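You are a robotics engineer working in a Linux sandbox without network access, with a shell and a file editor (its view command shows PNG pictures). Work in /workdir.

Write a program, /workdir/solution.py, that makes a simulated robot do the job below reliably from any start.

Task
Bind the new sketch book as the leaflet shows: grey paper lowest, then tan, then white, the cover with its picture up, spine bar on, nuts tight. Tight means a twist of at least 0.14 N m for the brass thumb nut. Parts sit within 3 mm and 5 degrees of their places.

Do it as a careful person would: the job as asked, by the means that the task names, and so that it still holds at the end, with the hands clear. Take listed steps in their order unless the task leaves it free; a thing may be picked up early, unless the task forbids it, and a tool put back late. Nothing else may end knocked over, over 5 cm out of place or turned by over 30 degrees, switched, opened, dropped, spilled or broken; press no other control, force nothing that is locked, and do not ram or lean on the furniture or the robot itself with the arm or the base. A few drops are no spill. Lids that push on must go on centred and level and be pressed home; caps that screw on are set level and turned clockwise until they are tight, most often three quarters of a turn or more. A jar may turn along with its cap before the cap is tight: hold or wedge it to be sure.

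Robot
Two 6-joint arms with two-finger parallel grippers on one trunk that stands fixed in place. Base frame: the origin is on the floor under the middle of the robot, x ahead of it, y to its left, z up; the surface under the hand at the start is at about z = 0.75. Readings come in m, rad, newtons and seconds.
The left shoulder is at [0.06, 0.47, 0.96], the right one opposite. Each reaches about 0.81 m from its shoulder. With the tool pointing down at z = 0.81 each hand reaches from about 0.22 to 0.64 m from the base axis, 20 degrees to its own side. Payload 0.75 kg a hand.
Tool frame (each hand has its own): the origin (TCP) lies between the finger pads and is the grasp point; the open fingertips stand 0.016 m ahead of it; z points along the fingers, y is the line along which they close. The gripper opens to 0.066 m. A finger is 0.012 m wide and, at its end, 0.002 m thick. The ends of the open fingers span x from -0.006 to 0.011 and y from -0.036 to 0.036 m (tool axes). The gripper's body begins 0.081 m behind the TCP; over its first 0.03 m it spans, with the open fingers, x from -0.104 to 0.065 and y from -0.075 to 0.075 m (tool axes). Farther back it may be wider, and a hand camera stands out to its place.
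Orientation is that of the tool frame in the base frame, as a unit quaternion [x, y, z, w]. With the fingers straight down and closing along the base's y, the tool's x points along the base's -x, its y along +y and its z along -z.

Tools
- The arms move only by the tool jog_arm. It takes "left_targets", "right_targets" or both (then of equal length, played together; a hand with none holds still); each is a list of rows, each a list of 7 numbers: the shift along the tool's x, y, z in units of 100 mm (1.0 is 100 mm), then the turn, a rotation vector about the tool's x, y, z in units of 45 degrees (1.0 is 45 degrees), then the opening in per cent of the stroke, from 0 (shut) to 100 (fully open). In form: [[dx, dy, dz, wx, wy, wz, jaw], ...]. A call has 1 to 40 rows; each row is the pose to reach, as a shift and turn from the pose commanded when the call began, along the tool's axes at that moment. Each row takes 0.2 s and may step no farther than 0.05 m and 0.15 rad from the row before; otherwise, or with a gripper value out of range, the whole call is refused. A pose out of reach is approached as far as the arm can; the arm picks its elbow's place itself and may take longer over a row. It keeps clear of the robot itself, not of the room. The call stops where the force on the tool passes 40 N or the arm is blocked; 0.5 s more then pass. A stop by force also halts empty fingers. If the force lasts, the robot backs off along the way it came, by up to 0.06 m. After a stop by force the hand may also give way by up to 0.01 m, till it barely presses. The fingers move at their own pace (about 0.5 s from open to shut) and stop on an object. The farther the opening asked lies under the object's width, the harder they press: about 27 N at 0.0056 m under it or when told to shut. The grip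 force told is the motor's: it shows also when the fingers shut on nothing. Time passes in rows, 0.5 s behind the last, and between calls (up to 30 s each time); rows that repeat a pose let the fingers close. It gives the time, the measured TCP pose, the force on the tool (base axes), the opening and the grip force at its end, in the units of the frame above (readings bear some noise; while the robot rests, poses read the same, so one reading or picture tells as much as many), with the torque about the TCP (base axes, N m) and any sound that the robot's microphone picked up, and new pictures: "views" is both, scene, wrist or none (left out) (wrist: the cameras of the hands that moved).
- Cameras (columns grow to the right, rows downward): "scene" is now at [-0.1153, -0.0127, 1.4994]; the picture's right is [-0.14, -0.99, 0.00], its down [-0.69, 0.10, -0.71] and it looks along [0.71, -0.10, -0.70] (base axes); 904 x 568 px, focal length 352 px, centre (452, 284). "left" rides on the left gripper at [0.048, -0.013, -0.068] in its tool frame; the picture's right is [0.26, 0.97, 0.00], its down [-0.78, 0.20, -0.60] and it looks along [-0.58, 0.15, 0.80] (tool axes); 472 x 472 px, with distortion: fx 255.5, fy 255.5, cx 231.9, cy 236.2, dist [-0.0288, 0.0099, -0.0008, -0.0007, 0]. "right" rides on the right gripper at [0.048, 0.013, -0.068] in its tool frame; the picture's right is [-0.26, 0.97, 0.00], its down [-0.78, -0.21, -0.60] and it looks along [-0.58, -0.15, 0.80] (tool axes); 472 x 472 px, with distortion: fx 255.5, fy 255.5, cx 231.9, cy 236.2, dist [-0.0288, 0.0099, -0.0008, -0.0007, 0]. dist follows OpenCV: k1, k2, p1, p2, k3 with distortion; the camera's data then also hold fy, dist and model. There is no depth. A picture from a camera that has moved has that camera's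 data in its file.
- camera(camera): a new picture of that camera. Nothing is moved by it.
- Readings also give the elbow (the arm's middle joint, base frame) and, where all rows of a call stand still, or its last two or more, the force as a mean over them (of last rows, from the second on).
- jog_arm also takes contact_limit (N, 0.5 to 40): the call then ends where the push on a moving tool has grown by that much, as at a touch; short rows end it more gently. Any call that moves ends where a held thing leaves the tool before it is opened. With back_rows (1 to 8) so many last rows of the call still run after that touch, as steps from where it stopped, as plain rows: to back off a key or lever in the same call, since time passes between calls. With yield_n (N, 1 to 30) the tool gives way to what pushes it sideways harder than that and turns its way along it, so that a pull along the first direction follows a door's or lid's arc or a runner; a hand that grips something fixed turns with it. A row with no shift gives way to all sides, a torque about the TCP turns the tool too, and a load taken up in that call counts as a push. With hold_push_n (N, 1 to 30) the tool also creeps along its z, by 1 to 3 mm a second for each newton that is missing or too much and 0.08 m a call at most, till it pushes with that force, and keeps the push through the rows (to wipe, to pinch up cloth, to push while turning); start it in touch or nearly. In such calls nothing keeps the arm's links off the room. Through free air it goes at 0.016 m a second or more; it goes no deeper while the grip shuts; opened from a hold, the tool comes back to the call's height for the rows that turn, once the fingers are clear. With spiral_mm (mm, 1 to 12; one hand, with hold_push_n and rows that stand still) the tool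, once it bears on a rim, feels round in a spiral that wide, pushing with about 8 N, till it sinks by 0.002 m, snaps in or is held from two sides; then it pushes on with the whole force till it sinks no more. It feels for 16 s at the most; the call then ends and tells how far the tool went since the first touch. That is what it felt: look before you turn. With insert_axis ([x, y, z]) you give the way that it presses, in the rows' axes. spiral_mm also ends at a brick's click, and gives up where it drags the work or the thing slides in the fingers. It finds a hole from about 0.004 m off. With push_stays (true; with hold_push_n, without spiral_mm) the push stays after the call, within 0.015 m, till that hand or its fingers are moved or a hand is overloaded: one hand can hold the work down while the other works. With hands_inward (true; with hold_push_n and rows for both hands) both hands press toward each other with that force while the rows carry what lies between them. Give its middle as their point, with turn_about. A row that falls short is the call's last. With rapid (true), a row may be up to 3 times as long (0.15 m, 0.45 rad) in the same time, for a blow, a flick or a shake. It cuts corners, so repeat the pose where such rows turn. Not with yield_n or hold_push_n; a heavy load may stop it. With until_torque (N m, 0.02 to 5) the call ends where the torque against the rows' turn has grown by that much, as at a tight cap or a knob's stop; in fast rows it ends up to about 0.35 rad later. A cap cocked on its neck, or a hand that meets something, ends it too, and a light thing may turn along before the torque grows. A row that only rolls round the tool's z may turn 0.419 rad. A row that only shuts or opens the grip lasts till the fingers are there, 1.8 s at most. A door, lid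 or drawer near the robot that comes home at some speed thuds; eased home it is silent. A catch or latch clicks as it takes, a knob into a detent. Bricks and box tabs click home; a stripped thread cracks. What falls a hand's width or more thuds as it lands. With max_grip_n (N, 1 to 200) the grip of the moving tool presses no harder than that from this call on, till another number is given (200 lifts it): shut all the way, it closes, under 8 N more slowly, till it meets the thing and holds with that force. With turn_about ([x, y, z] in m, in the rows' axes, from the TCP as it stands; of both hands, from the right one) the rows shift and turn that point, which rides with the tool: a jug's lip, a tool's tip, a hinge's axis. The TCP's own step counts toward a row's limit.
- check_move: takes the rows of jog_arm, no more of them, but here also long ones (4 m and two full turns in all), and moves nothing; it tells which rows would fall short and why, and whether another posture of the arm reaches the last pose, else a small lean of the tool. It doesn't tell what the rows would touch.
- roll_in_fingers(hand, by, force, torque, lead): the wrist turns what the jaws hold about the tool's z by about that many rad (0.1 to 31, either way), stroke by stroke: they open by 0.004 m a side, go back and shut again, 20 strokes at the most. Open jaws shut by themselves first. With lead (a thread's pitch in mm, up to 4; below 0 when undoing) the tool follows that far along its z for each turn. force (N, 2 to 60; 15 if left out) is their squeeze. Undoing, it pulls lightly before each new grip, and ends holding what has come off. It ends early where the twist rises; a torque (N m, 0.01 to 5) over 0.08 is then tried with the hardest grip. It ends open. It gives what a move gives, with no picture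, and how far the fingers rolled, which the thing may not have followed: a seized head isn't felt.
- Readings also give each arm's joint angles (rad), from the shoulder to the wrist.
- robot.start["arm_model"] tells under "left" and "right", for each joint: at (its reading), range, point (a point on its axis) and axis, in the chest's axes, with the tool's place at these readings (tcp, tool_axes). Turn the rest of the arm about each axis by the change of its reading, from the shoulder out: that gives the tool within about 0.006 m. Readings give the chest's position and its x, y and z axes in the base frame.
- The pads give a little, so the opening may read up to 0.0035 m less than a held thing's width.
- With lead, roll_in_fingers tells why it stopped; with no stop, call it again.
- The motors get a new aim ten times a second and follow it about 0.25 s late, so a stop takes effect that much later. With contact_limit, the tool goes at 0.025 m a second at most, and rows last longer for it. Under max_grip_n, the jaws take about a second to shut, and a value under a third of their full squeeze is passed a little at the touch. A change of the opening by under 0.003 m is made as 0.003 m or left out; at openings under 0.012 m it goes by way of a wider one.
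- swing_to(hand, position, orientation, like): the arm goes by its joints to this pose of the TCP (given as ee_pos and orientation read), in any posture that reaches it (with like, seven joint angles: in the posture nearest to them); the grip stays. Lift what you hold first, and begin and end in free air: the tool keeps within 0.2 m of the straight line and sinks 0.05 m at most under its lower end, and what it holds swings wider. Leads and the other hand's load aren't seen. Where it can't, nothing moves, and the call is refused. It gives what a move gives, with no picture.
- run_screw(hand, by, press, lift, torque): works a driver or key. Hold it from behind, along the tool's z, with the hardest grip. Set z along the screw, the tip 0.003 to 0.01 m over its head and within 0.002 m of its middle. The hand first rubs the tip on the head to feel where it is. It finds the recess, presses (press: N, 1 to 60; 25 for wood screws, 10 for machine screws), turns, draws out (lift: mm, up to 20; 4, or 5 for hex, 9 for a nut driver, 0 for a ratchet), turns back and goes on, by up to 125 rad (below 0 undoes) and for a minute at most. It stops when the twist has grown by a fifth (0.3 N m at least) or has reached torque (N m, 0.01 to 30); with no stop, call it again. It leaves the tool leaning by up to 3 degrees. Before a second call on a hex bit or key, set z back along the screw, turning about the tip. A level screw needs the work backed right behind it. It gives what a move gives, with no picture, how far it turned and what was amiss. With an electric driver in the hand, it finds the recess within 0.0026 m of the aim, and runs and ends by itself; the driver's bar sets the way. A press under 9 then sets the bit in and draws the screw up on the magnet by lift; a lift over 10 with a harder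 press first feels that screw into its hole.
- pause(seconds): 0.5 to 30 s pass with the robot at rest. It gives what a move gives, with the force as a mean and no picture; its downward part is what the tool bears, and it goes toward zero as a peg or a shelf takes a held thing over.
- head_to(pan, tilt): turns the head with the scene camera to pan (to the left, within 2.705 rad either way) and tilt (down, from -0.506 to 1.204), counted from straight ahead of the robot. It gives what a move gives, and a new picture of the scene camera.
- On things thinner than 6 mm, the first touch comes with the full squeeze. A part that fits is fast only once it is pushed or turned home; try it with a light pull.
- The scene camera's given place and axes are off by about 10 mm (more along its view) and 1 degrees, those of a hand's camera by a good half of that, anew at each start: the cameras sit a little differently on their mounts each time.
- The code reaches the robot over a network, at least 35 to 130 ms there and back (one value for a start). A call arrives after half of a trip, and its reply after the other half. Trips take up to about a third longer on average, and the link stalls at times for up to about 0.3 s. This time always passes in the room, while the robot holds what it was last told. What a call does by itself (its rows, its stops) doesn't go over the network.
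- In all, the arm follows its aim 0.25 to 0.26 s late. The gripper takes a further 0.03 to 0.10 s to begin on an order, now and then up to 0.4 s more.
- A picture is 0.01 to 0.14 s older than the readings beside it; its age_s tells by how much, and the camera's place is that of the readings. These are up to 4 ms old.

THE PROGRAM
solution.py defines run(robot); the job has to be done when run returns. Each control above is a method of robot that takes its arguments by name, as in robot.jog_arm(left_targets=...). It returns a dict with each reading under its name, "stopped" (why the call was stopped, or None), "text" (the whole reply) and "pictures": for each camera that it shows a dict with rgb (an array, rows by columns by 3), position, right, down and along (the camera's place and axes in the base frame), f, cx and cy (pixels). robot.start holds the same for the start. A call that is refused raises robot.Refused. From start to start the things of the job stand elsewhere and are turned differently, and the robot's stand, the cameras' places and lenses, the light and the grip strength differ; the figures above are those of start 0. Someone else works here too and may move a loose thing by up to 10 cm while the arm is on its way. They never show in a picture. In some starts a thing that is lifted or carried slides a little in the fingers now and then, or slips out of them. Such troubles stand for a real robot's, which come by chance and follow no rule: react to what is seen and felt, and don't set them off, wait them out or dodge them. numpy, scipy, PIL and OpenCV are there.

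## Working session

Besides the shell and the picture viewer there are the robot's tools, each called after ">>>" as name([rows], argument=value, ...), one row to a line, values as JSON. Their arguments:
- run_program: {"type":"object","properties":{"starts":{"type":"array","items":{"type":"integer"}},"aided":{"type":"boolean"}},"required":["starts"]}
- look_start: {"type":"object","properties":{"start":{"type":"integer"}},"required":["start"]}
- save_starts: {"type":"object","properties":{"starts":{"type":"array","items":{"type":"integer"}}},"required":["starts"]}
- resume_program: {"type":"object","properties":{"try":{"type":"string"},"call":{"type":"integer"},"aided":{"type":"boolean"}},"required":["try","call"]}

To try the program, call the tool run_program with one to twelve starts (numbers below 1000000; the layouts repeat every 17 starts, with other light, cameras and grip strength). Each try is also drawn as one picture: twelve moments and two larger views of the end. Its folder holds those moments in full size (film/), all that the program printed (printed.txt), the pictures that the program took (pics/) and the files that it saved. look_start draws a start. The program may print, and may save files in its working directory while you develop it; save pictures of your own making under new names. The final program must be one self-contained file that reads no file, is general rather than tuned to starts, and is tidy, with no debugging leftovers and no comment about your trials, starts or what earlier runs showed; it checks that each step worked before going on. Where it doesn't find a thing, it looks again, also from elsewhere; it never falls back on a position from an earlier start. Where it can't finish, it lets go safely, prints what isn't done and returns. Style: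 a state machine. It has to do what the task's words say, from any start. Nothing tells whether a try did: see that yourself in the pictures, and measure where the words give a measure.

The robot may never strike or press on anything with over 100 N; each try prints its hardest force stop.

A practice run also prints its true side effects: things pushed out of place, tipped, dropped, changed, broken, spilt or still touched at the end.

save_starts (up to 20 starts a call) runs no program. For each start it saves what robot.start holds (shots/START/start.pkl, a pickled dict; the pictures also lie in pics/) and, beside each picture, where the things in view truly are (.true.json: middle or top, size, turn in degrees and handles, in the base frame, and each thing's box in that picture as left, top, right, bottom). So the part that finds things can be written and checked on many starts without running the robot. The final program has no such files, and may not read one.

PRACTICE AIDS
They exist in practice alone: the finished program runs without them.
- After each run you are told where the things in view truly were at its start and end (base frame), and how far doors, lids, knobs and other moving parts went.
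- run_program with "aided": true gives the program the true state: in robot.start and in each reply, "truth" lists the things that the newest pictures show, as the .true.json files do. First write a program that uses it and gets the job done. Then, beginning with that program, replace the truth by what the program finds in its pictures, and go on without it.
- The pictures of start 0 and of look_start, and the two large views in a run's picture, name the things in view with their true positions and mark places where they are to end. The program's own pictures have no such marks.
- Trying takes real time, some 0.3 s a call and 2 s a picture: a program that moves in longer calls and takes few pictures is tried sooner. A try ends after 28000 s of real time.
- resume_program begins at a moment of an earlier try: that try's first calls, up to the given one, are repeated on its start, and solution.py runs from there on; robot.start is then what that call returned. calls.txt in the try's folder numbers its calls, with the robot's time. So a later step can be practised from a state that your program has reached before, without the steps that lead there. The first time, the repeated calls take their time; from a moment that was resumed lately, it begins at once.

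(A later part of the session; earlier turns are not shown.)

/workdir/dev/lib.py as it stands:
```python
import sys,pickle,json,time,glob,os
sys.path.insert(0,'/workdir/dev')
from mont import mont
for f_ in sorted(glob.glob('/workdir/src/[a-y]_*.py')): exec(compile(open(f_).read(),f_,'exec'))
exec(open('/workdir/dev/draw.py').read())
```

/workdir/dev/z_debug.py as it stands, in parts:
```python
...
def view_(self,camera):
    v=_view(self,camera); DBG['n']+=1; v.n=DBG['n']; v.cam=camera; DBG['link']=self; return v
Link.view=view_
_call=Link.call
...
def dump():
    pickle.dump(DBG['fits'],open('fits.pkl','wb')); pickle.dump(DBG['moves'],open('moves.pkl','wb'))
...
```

View /workdir/v/a.png

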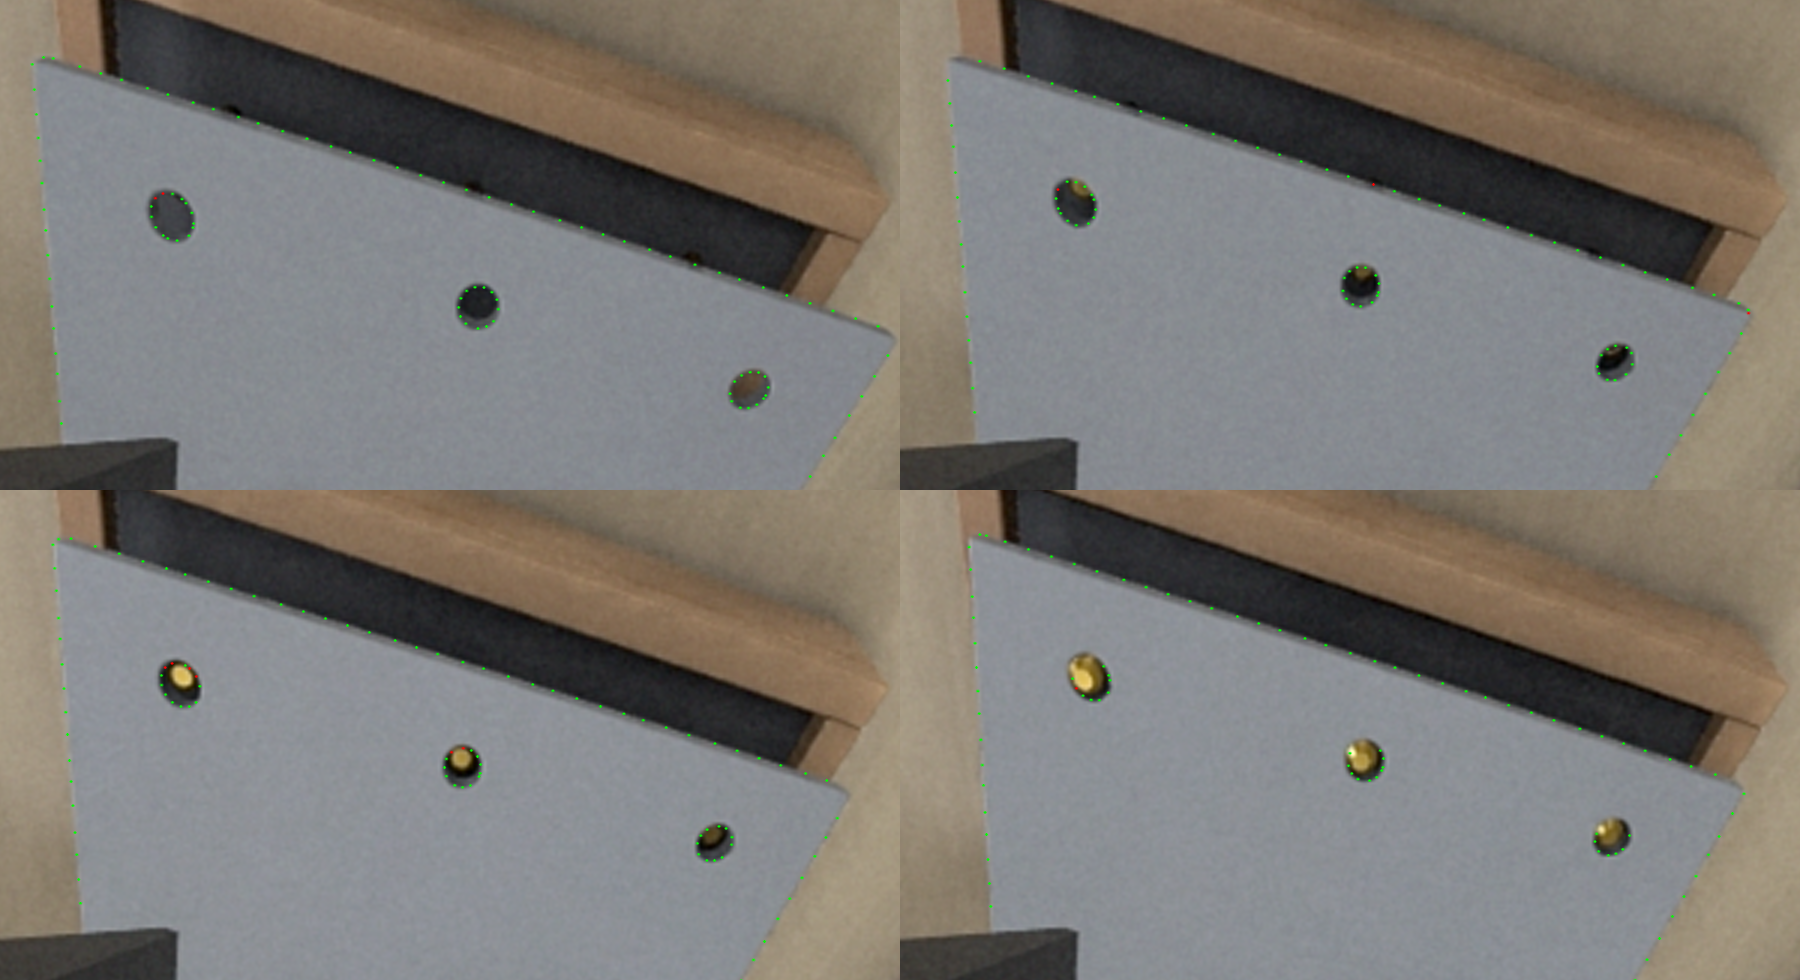

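```bash
cd /workdir; python3 - <<'E'
s=open('dev/z_debug.py').read()
s=s.replace("DBG['link']=self; return v","DBG['link']=self\n    pickle.dump(dict(rgb=v.rgb,focal=v.focal,centre=v.centre,dist=v.dist,told=v.told,up=v.up),open('v%03d.pkl'%v.n,'wb')); return v")
open('dev/z_debug.py','w').write(s)
E
python3 dev/show.py 009 3 1.2 25 28 29 30 v28 14
```

```text
(no output)
```

View /workdir/v/a.png

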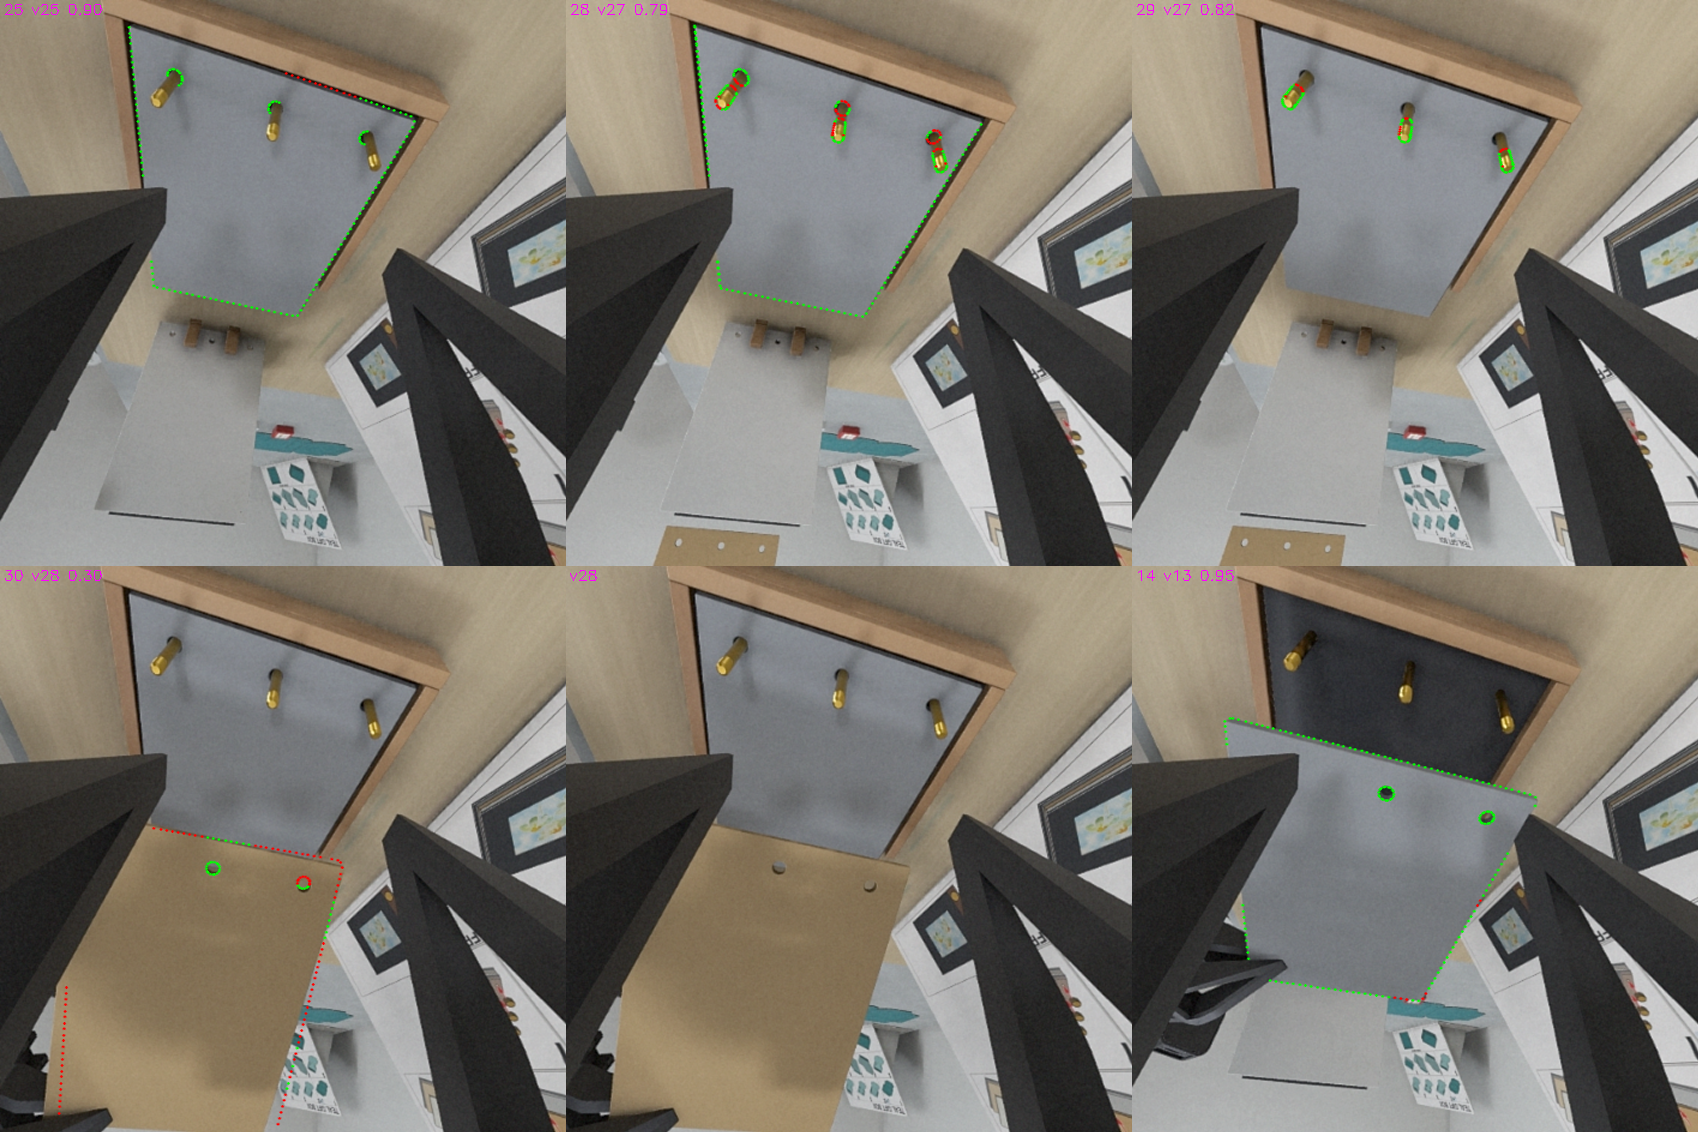

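```bash
cd /workdir && ls -la . src dev runs && cat dev/mk.sh && cat src/a_geo.py src/c_vision.py
```

```text
.:
total 80
drwxr-xr-x  9 agent agent  4096 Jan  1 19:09 .
drwxr-xr-x 22 root  root   4096 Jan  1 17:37 ..
drwxr-xr-x  2 agent agent  4096 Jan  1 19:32 dev
drwxr-xr-x  2 agent agent  4096 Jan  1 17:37 pics
drwxr-xr-x 13 agent agent  4096 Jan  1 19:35 runs
drwxr-xr-x 19 agent agent  4096 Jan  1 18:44 shots
-rw-r--r--  1 agent agent 43190 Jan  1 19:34 solution.py
drwxr-xr-x  2 agent agent  4096 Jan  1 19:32 src
drwxr-xr-x  3 agent agent  4096 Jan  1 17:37 start0
drwxr-xr-x  2 agent agent  4096 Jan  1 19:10 v

dev:
total 164
drwxr-xr-x 2 agent agent  4096 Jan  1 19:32 .
drwxr-xr-x 9 agent agent  4096 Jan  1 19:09 ..
-rw-r--r-- 1 agent agent  3254 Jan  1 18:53 arm.py
-rw-r--r-- 1 agent agent  2074 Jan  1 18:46 base.py
-rw-r--r-- 1 agent agent   769 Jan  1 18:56 crop.py
-rw-r--r-- 1 agent agent   847 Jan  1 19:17 draw.py
-rw-r--r-- 1 agent agent   930 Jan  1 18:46 e1.py
-rw-r--r-- 1 agent agent  1251 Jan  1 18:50 e2.py
-rw-r--r-- 1 agent agent  1823 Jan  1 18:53 e3.py
-rw-r--r-- 1 agent agent   537 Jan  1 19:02 fing.pkl
-rw-r--r-- 1 agent agent  3339 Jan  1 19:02 fing.py
-rw-r--r-- 1 agent agent  1720 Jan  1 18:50 kin.py
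-rw-r--r-- 1 agent agent   231 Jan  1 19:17 lib.py
-rwxr-xr-x 1 agent agent    63 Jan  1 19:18 mk.sh
-rw-r--r-- 1 agent agent   789 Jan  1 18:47 mont.py
-rw-r--r-- 1 agent agent   443 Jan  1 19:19 mv.py
-rw-r--r-- 1 agent agent   321 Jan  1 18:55 pk.py
-rw-r--r-- 1 agent agent 13892 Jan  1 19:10 res1.pkl
-rw-r--r-- 1 agent agent 12930 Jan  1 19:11 res2.pkl
-rw-r--r-- 1 agent agent 13298 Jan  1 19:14 res3.pkl
-rw-r--r-- 1 agent agent  1429 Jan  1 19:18 show.py
-rw-r--r-- 1 agent agent  1559 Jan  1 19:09 t0.py
-rw-r--r-- 1 agent agent  2843 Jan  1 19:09 t1.py
-rw-r--r-- 1 agent agent  4989 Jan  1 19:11 t2.py
-rw-r--r-- 1 agent agent  1370 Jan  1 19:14 t3.py
-rw-r--r-- 1 agent agent   968 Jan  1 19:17 t4.py
-rw-r--r-- 1 agent agent   942 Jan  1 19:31 t5.py
-rw-r--r-- 1 agent agent  3618 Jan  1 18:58 vis0.py
-rw-r--r-- 1 agent agent  4005 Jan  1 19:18 x1.py
-rw-r--r-- 1 agent agent   942 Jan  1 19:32 x2.py
-rw-r--r-- 1 agent agent  2461 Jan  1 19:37 z_debug.py

runs:
total 52
drwxr-xr-x 13 agent agent 4096 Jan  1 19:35 .
drwxr-xr-x  9 agent agent 4096 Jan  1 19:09 ..
drwxr-xr-x  3 agent agent 4096 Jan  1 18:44 002_start14
drwxr-xr-x  4 agent agent 4096 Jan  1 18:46 003_start0
drwxr-xr-x  4 agent agent 4096 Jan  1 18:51 004_start0
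drwxr-xr-x  4 agent agent 4096 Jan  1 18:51 004_start3
drwxr-xr-x  4 agent agent 4096 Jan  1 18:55 005_start10
drwxr-xr-x  4 agent agent 4096 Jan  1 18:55 005_start11
drwxr-xr-x  4 agent agent 4096 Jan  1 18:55 005_start3
drwxr-xr-x  4 agent agent 4096 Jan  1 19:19 006_start3
drwxr-xr-x  4 agent agent 4096 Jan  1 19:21 007_start3
drwxr-xr-x  4 agent agent 4096 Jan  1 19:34 008_start3
drwxr-xr-x  4 agent agent 4096 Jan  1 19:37 009_start3

src:
total 60
drwxr-xr-x 2 agent agent  4096 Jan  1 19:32 .
drwxr-xr-x 9 agent agent  4096 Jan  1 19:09 ..
-rw-r--r-- 1 agent agent  1739 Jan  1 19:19 a_geo.py
-rw-r--r-- 1 agent agent 12971 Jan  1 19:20 c_vision.py
-rw-r--r-- 1 agent agent  4250 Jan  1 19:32 d_model.py
-rw-r--r-- 1 agent agent 12274 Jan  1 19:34 e_hand.py
-rw-r--r-- 1 agent agent  8675 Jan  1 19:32 g_job.py
#!/bin/bash
cd /workdir; cat src/[a-y]_*.py "$@" > solution.py
import itertools
import math
from dataclasses import dataclass, field

import cv2
import numpy as np
from scipy.spatial import ConvexHull
from scipy.spatial.transform import Rotation

# ---------------------------------------------------------------- geometry
# Poses are 4 x 4 matrices. A twist is [shift, rotation vector].

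X, Y, Z = np.eye(3)
DEG = math.pi / 180
inv = np.linalg.inv
norm = np.linalg.norm


def pose(p=(0, 0, 0), R=np.eye(3)):
    T = np.eye(4)
    T[:3, :3], T[:3, 3] = R, p
    return T


def rot(v):
    return Rotation.from_rotvec(np.array(v, float)).as_matrix()


def rotvec(R):
    return Rotation.from_matrix(R[:3, :3]).as_rotvec()


def turned(axis, degrees):
    return pose(R=rot(np.asarray(axis) * degrees * DEG))


def shifted(x=0.0, y=0.0, z=0.0):
    return pose((x, y, z))


def from_twist(v):
    return pose(v[:3], rot(v[3:]))


def to_twist(T):
    return np.r_[T[:3, 3], rotvec(T)]


def apply(T, points):
    return np.asarray(points) @ T[:3, :3].T + T[:3, 3]


def unit(v):
    return v / (norm(v, axis=-1, keepdims=True) + 1e-12)


def upright(R):
    """The rotation nearest to a matrix."""
    U, _, V = np.linalg.svd(R)
    return U @ V


def heading(T):
    """Degrees by which a pose is turned about the vertical."""
    return math.atan2(T[1, 0], T[0, 0]) / DEG


def spread(shift, degrees):
    """Standard deviations of a twist, as the columns of a matrix."""
    sigma = np.r_[np.ones(3) * shift, np.ones(3) * degrees * DEG]
    return np.diag(sigma)[:, sigma > 0]


def adjoint(T):
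    """Carries a twist from the frame T into the frame that T is given in."""
    A = np.zeros((6, 6))
    A[:3, :3] = A[3:, 3:] = T[:3, :3]
    A[:3, 3:] = np.cross(T[:3, 3], T[:3, :3].T).T
    return A


# ------------------------------------------------------------------ vision
# Things are found by fitting the edges of their models to a picture.

OPPONENT = np.array([[1 / 3, 1 / 3, 1 / 3], [2.0, -2.0, 0], [0.6, 0.6, -1.2]], np.float32)


@dataclass
class Solid:
    """A box, or a cylinder along its z, with round holes along its z."""
    place: np.ndarray
    size: tuple
    colour: tuple
    round: bool = False
    holes: tuple = ()

    def at(self, T):
        return Solid(T @ self.place, self.size, self.colour, self.round, self.holes)

    def hit(self, rays):
        """Depth at which rays from the origin meet the solid, and the face's normal."""
        R, half = self.place[:3, :3], np.array(self.size) / 2
        eye, d = -self.place[:3, 3] @ R, rays @ R + 1e-12
        a, b = (-half - eye) / d, (half - eye) / d
        enter, leave = np.minimum(a, b), np.maximum(a, b)
        if self.round:
            dd, de = (d[:, :2] ** 2).sum(1), d[:, :2] @ eye[:2]
            square = de ** 2 - dd * (eye[:2] @ eye[:2] - half[0] ** 2)
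            root = np.sqrt(np.abs(square)) * np.sign(square)
            enter[:, :2], leave[:, :2] = ((-de - root) / dd)[:, None], ((-de + root) / dd)[:, None]
        depth = enter.max(1)
        depth[(depth > leave.min(1)) | (depth < 0)] = np.inf
        return depth, R.T[enter.argmax(1)]

    def outline(self, eye, step=0.0007):
        """Points along the edges that an eye may see, their directions, and which are rims of holes."""
        half = np.array(self.size) / 2
        eye = apply(inv(self.place), eye)
        lines, rings = [], [(x, y, math.copysign(half[2], eye[2]), r, True) for x, y, r in self.holes]
        if self.round:
            rings += [(0, 0, z, half[0], False) for z in (-half[2], half[2])]
            wide = math.acos(min(1, half[0] / (norm(eye[:2]) + 1e-9)))
            for a in math.atan2(eye[1], eye[0]) + np.array([-wide, wide]):
                lines.append((half * [math.cos(a), math.sin(a), 0], 2))
        else:
            for k in range(3):
                for signs in ((1, 1), (1, -1), (-1, 1), (-1, -1)):
                    middle = half * np.insert(signs, k, 0)
                    if ((eye - middle) * middle > 0).any():
                        lines.append((middle, k))
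        points, ways, rims = [], [], []
        for middle, k in lines:
            s = np.arange(step - half[k], half[k], step)
            points.append(middle + s[:, None] * np.eye(3)[k])
            ways.append(np.tile(np.eye(3)[k] * step, (len(s), 1)))
            rims.append(np.zeros(len(s), bool))
        for x, y, z, r, rim in rings:
            a = np.arange(0, 2 * math.pi, step / r)
            points.append(np.c_[x + r * np.cos(a), y + r * np.sin(a), 0 * a + z])
            ways.append(np.c_[-np.sin(a), np.cos(a), 0 * a] * step)
            rims.append(np.full(len(a), rim))
        if not points:
            return np.zeros((0, 3)), np.zeros((0, 3)), np.zeros(0, bool)
        return apply(self.place, np.vstack(points)), np.vstack(ways) @ self.place[:3, :3].T, np.concatenate(rims)


def block(x, y, z, colour):
    """An upright box between pairs of limits."""
    limits = np.array([x, y, z], float)
    return Solid(pose(limits.mean(1)), tuple(np.abs(limits[:, 1] - limits[:, 0])), colour)


def placed(T, solids):
    return [s.at(T) for s in solids]


def cast(solids, rays, up):
    """Depth, colour and light for rays from the origin. Side faces get less light."""
    depth, light = np.full(len(rays), np.inf), np.ones(len(rays))
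    colour = np.full((len(rays), 3), np.nan)
    for solid in solids:
        d, normal = solid.hit(rays)
        near = d < depth
        depth[near], colour[near], light[near] = d[near], solid.colour, 0.8 + 0.2 * np.abs(normal[near] @ up)
    return depth, colour, light


class View:
    """A picture with its lens. `mask` marks what the hand's own fingers hide."""

    def __init__(self, picture):
        self.rgb = np.asarray(picture["rgb"])
        self.focal = np.array([picture["f"], picture.get("fy", picture["f"])])
        self.centre = np.array([picture["cx"], picture["cy"]], float)
        self.dist = np.array(picture.get("dist", np.zeros(5)), float)
        self.told = pose(picture["position"], upright(np.c_[picture["right"], picture["down"], picture["along"]]))
        self.mask = np.zeros(self.rgb.shape[:2], np.uint8)
        self.up = self.told[2, :3]
        self._blurred = {}

    def project(self, points):
        z = np.maximum(points[..., 2], 1e-4)
        x, y = points[..., 0] / z, points[..., 1] / z
        k1, k2, p1, p2, k3 = self.dist
        r = np.minimum(x * x + y * y, 3)
        g = 1 + r * (k1 + r * (k2 + r * k3))
        return np.stack([x * g + 2 * p1 * x * y + p2 * (r + 2 * x * x),
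                         y * g + p1 * (r + 2 * y * y) + 2 * p2 * x * y], -1) * self.focal + self.centre

    def rays(self, pixels):
        pixels = np.asarray(pixels, float)
        rays = np.concatenate([(pixels - self.centre) / self.focal, np.ones(pixels.shape[:-1] + (1,))], -1)
        for _ in range(3):
            rays[..., :2] += (pixels - self.project(rays)) / self.focal
        return rays

    def shows(self, pixels, margin=4):
        limit = np.array(self.mask.shape[::-1]) - 1
        u = np.clip(np.rint(pixels), 0, limit).astype(int)
        return ((pixels > margin) & (pixels < limit - margin)).all(-1) & (self.mask[u[..., 1], u[..., 0]] == 0)

    def colours(self, pixels, blur=0.7):
        """Brightness and two colour differences at pixels."""
        if blur not in self._blurred:
            self._blurred[blur] = cv2.GaussianBlur(self.rgb.astype(np.float32) @ OPPONENT.T, (0, 0), blur)
        grid = pixels.reshape(len(pixels), -1, 2).astype(np.float32)
        values = cv2.remap(self._blurred[blur], grid, None, cv2.INTER_LINEAR, borderMode=cv2.BORDER_REPLICATE)
        return values.reshape(pixels.shape[:-1] + (3,))


class Edges:
    """The edges that a model at T (in the camera's frame) should show among other solids."""

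    def __init__(self, view, T, model, others, spacing, reach=1.5):
        self.view = view
        parts = [solid.outline(inv(T)[:3, 3]) for solid in model]
        points, ways, rims = (np.concatenate(column) for column in zip(*parts))
        owner = np.concatenate([np.full(len(part[0]), k) for k, part in enumerate(parts)])
        seen = apply(T, points)
        pixels = view.project(seen)
        along = view.project(apply(T, points + ways)) - pixels
        inside = view.shows(pixels) & (seen[:, 2] > 0.01)
        dense = np.where(rims | np.array([solid.round for solid in model])[owner], 2.5, 1.0)
        keep = np.flatnonzero(np.diff(np.floor(np.cumsum(norm(along, axis=1) * inside * dense) / spacing), prepend=0))
        seen, pixels, normals = seen[keep], pixels[keep], unit(along[keep]) @ [[0, 1], [-1, 0]]
        rays = np.vstack([seen / seen[:, 2:], view.rays(pixels + reach * normals), view.rays(pixels - reach * normals)])
        depth, colour, light = cast(placed(T, model) + list(others), rays, view.up)
        colour, light = colour.reshape(3, -1, 3), light.reshape(3, -1, 1)
        contrast = (colour[1] * light[1] - colour[2] * light[2]) @ OPPONENT.T
        alike = (colour[1] == colour[2]).all(1)
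        contrast[rims[keep]] = np.nan
        good = (depth[:len(keep)] > seen[:, 2] - 0.0005) & ~(norm(contrast, axis=1) < 25) & (~alike | rims[keep])
        self.points, self.normals, self.contrast = points[keep][good], normals[good], contrast[good]
        self.owner, self.rims = owner[keep][good], rims[keep][good]

    def response(self, steps):
        """How far steps in colour across the edges go the way that is expected."""
        shape = (-1,) + (1,) * (steps.ndim - 2) + (3,)
        signed = (steps * unit(self.contrast).reshape(shape)).sum(-1)
        return np.where(np.isnan(signed), 0.7 * norm(steps, axis=-1), signed)

    def score(self, T, twists, reach):
        """How well the picture agrees with the model moved by each of many twists."""
        R = T[:3, :3] @ Rotation.from_rotvec(twists[:, 3:]).as_matrix()
        seen = np.einsum("hij,nj->nhi", R, self.points, optimize=True) + apply(T, twists[:, :3])
        pixels = self.view.project(seen.astype(np.float32))
        side = reach * self.normals[:, None]
        steps = self.view.colours(pixels + side, reach / 2) - self.view.colours(pixels - side, reach / 2)
        full = 0.6 * np.nan_to_num(norm(self.contrast, axis=1), nan=80.0)
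        return (np.clip(self.response(steps) / full[:, None], -0.5, 1) * self.view.shows(pixels, 0)).mean(0)

    def measure(self, T, reach):
        """Where the picture has each edge, within `reach` pixels across it, and how strongly."""
        pixels = self.view.project(apply(T, self.points))
        offsets = np.arange(-reach - 1, reach + 1.01, 0.5)
        across = pixels[:, None] + offsets[:, None] * self.normals[:, None]
        along = (self.normals @ [[0, 1], [-1, 0]])[:, None] * np.where(self.rims, 0.3, 1.2)[:, None, None]
        profile = sum(self.view.colours(across + k * along) for k in (-1, 0, 1)) / 3
        slope = self.response(profile[:, 2:] - profile[:, :-2])
        a, b, c, offsets = slope[:, :-2], slope[:, 1:-1], slope[:, 2:], offsets[2:-2]
        merit = np.maximum(b, 0) * (b > a) * (b >= c) * np.exp(-0.5 * (offsets / reach) ** 2)
        best = np.arange(len(pixels)), merit.argmax(1)
        offset = offsets[best[1]] + 0.25 * (a - c)[best] / np.minimum((a - 2 * b + c)[best], -1e-6)
        return pixels + offset[:, None] * self.normals, b[best] * (merit[best] > 0)

    def misfit(self, T, found):
        return ((self.view.project(apply(T, self.points)) - found) * self.normals).sum(1)

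    def slopes(self, T):
        """Change of each edge's place across itself for a twist in the model's frame."""
        seen = apply(T, self.points)
        base = self.view.project(seen)
        g = np.stack([((self.view.project(seen + 1e-6 * axis) - base) * self.normals).sum(1) / 1e-6
                      for axis in T[:3, :3].T], 1)
        return np.c_[g, np.cross(self.points, g)]


@dataclass
class Fit:
    place: np.ndarray          # of the model, in the camera's frame
    share: float = 0.0         # of the expected edges that were found
    count: int = 0
    cost: float = 0.0          # squared distance from the guess, in standard deviations
    information: np.ndarray = field(default_factory=lambda: np.zeros((6, 6)))

    @property
    def merit(self):
        return self.share * min(1.0, self.count / 25) - 0.003 * self.cost


def refine(view, model, others, guess, sigma, z, reaches, spacing):
    """Draws the model's edges onto those of the picture. Its pose is guess @ twist(sigma @ z)."""
    fit = Fit(guess)
    for step, reach in enumerate(reaches):
        T = guess @ from_twist(sigma @ z)
        if step % 2 == 0:
            edges = Edges(view, T, model, others, spacing)
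            if len(edges.points) < 8:
                return fit, z
        found, strength = edges.measure(T, reach)
        trust = np.clip((strength - 2) / 8, 0, 1)
        for _ in range(3):
            back = np.eye(6)
            back[:3, :3] = rot(sigma[3:] @ z).T
            misfit, slopes = edges.misfit(T, found), edges.slopes(T)
            weight = trust / (1 + (misfit / (0.4 * reach)) ** 2) ** 2
            J = slopes @ back @ sigma
            z = z - np.linalg.solve(J.T @ (J * weight[:, None]) + np.eye(len(z)), J.T @ (weight * misfit) + z)
            T = guess @ from_twist(sigma @ z)
        good = trust * (np.abs(edges.misfit(T, found)) < 0.9)
        fit = Fit(T, good.mean(), int(good.sum()), z @ z, slopes.T @ (slopes * weight[:, None]))
    return fit, z


def locate(view, model, others, guess, sigma, samples=1500, spacing=5):
    """Finds a model near a guess of its pose in the camera's frame; sigma spans the doubt about it."""
    rng = np.random.default_rng(0)
    starts = [np.zeros(sigma.shape[1])]
    if samples:
        z = rng.normal(size=(samples, sigma.shape[1]))
        centre = starts[0]
        for reach, scatter in ((6, 0.3), (4, 0.15), (3, 0.08), (2, 0.0)):
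            edges = Edges(view, guess @ from_twist(sigma @ centre), model, others, 3 * spacing, min(reach, 3))
            if len(edges.points) < 5:
                break
            score = edges.score(guess, z @ sigma.T, reach) - 0.003 * (z * z).sum(1)
            best = z[np.argsort(-score)[:max(20, samples // 50)]]
            centre = best[0]
            z = np.vstack([best, best[rng.integers(len(best), size=samples // 2)]
                           + scatter * rng.normal(size=(samples // 2, len(centre)))])
            if not scatter:
                starts += list(best[[0, 3, 15]])
    trials = [refine(view, model, others, guess, sigma, z, (5, 4, 3, 2), 2 * spacing) for z in starts]
    z = max(trials, key=lambda trial: trial[0].merit)[1]
    return refine(view, model, others, guess, sigma, z, (3, 2, 2, 2), spacing)[0]
```

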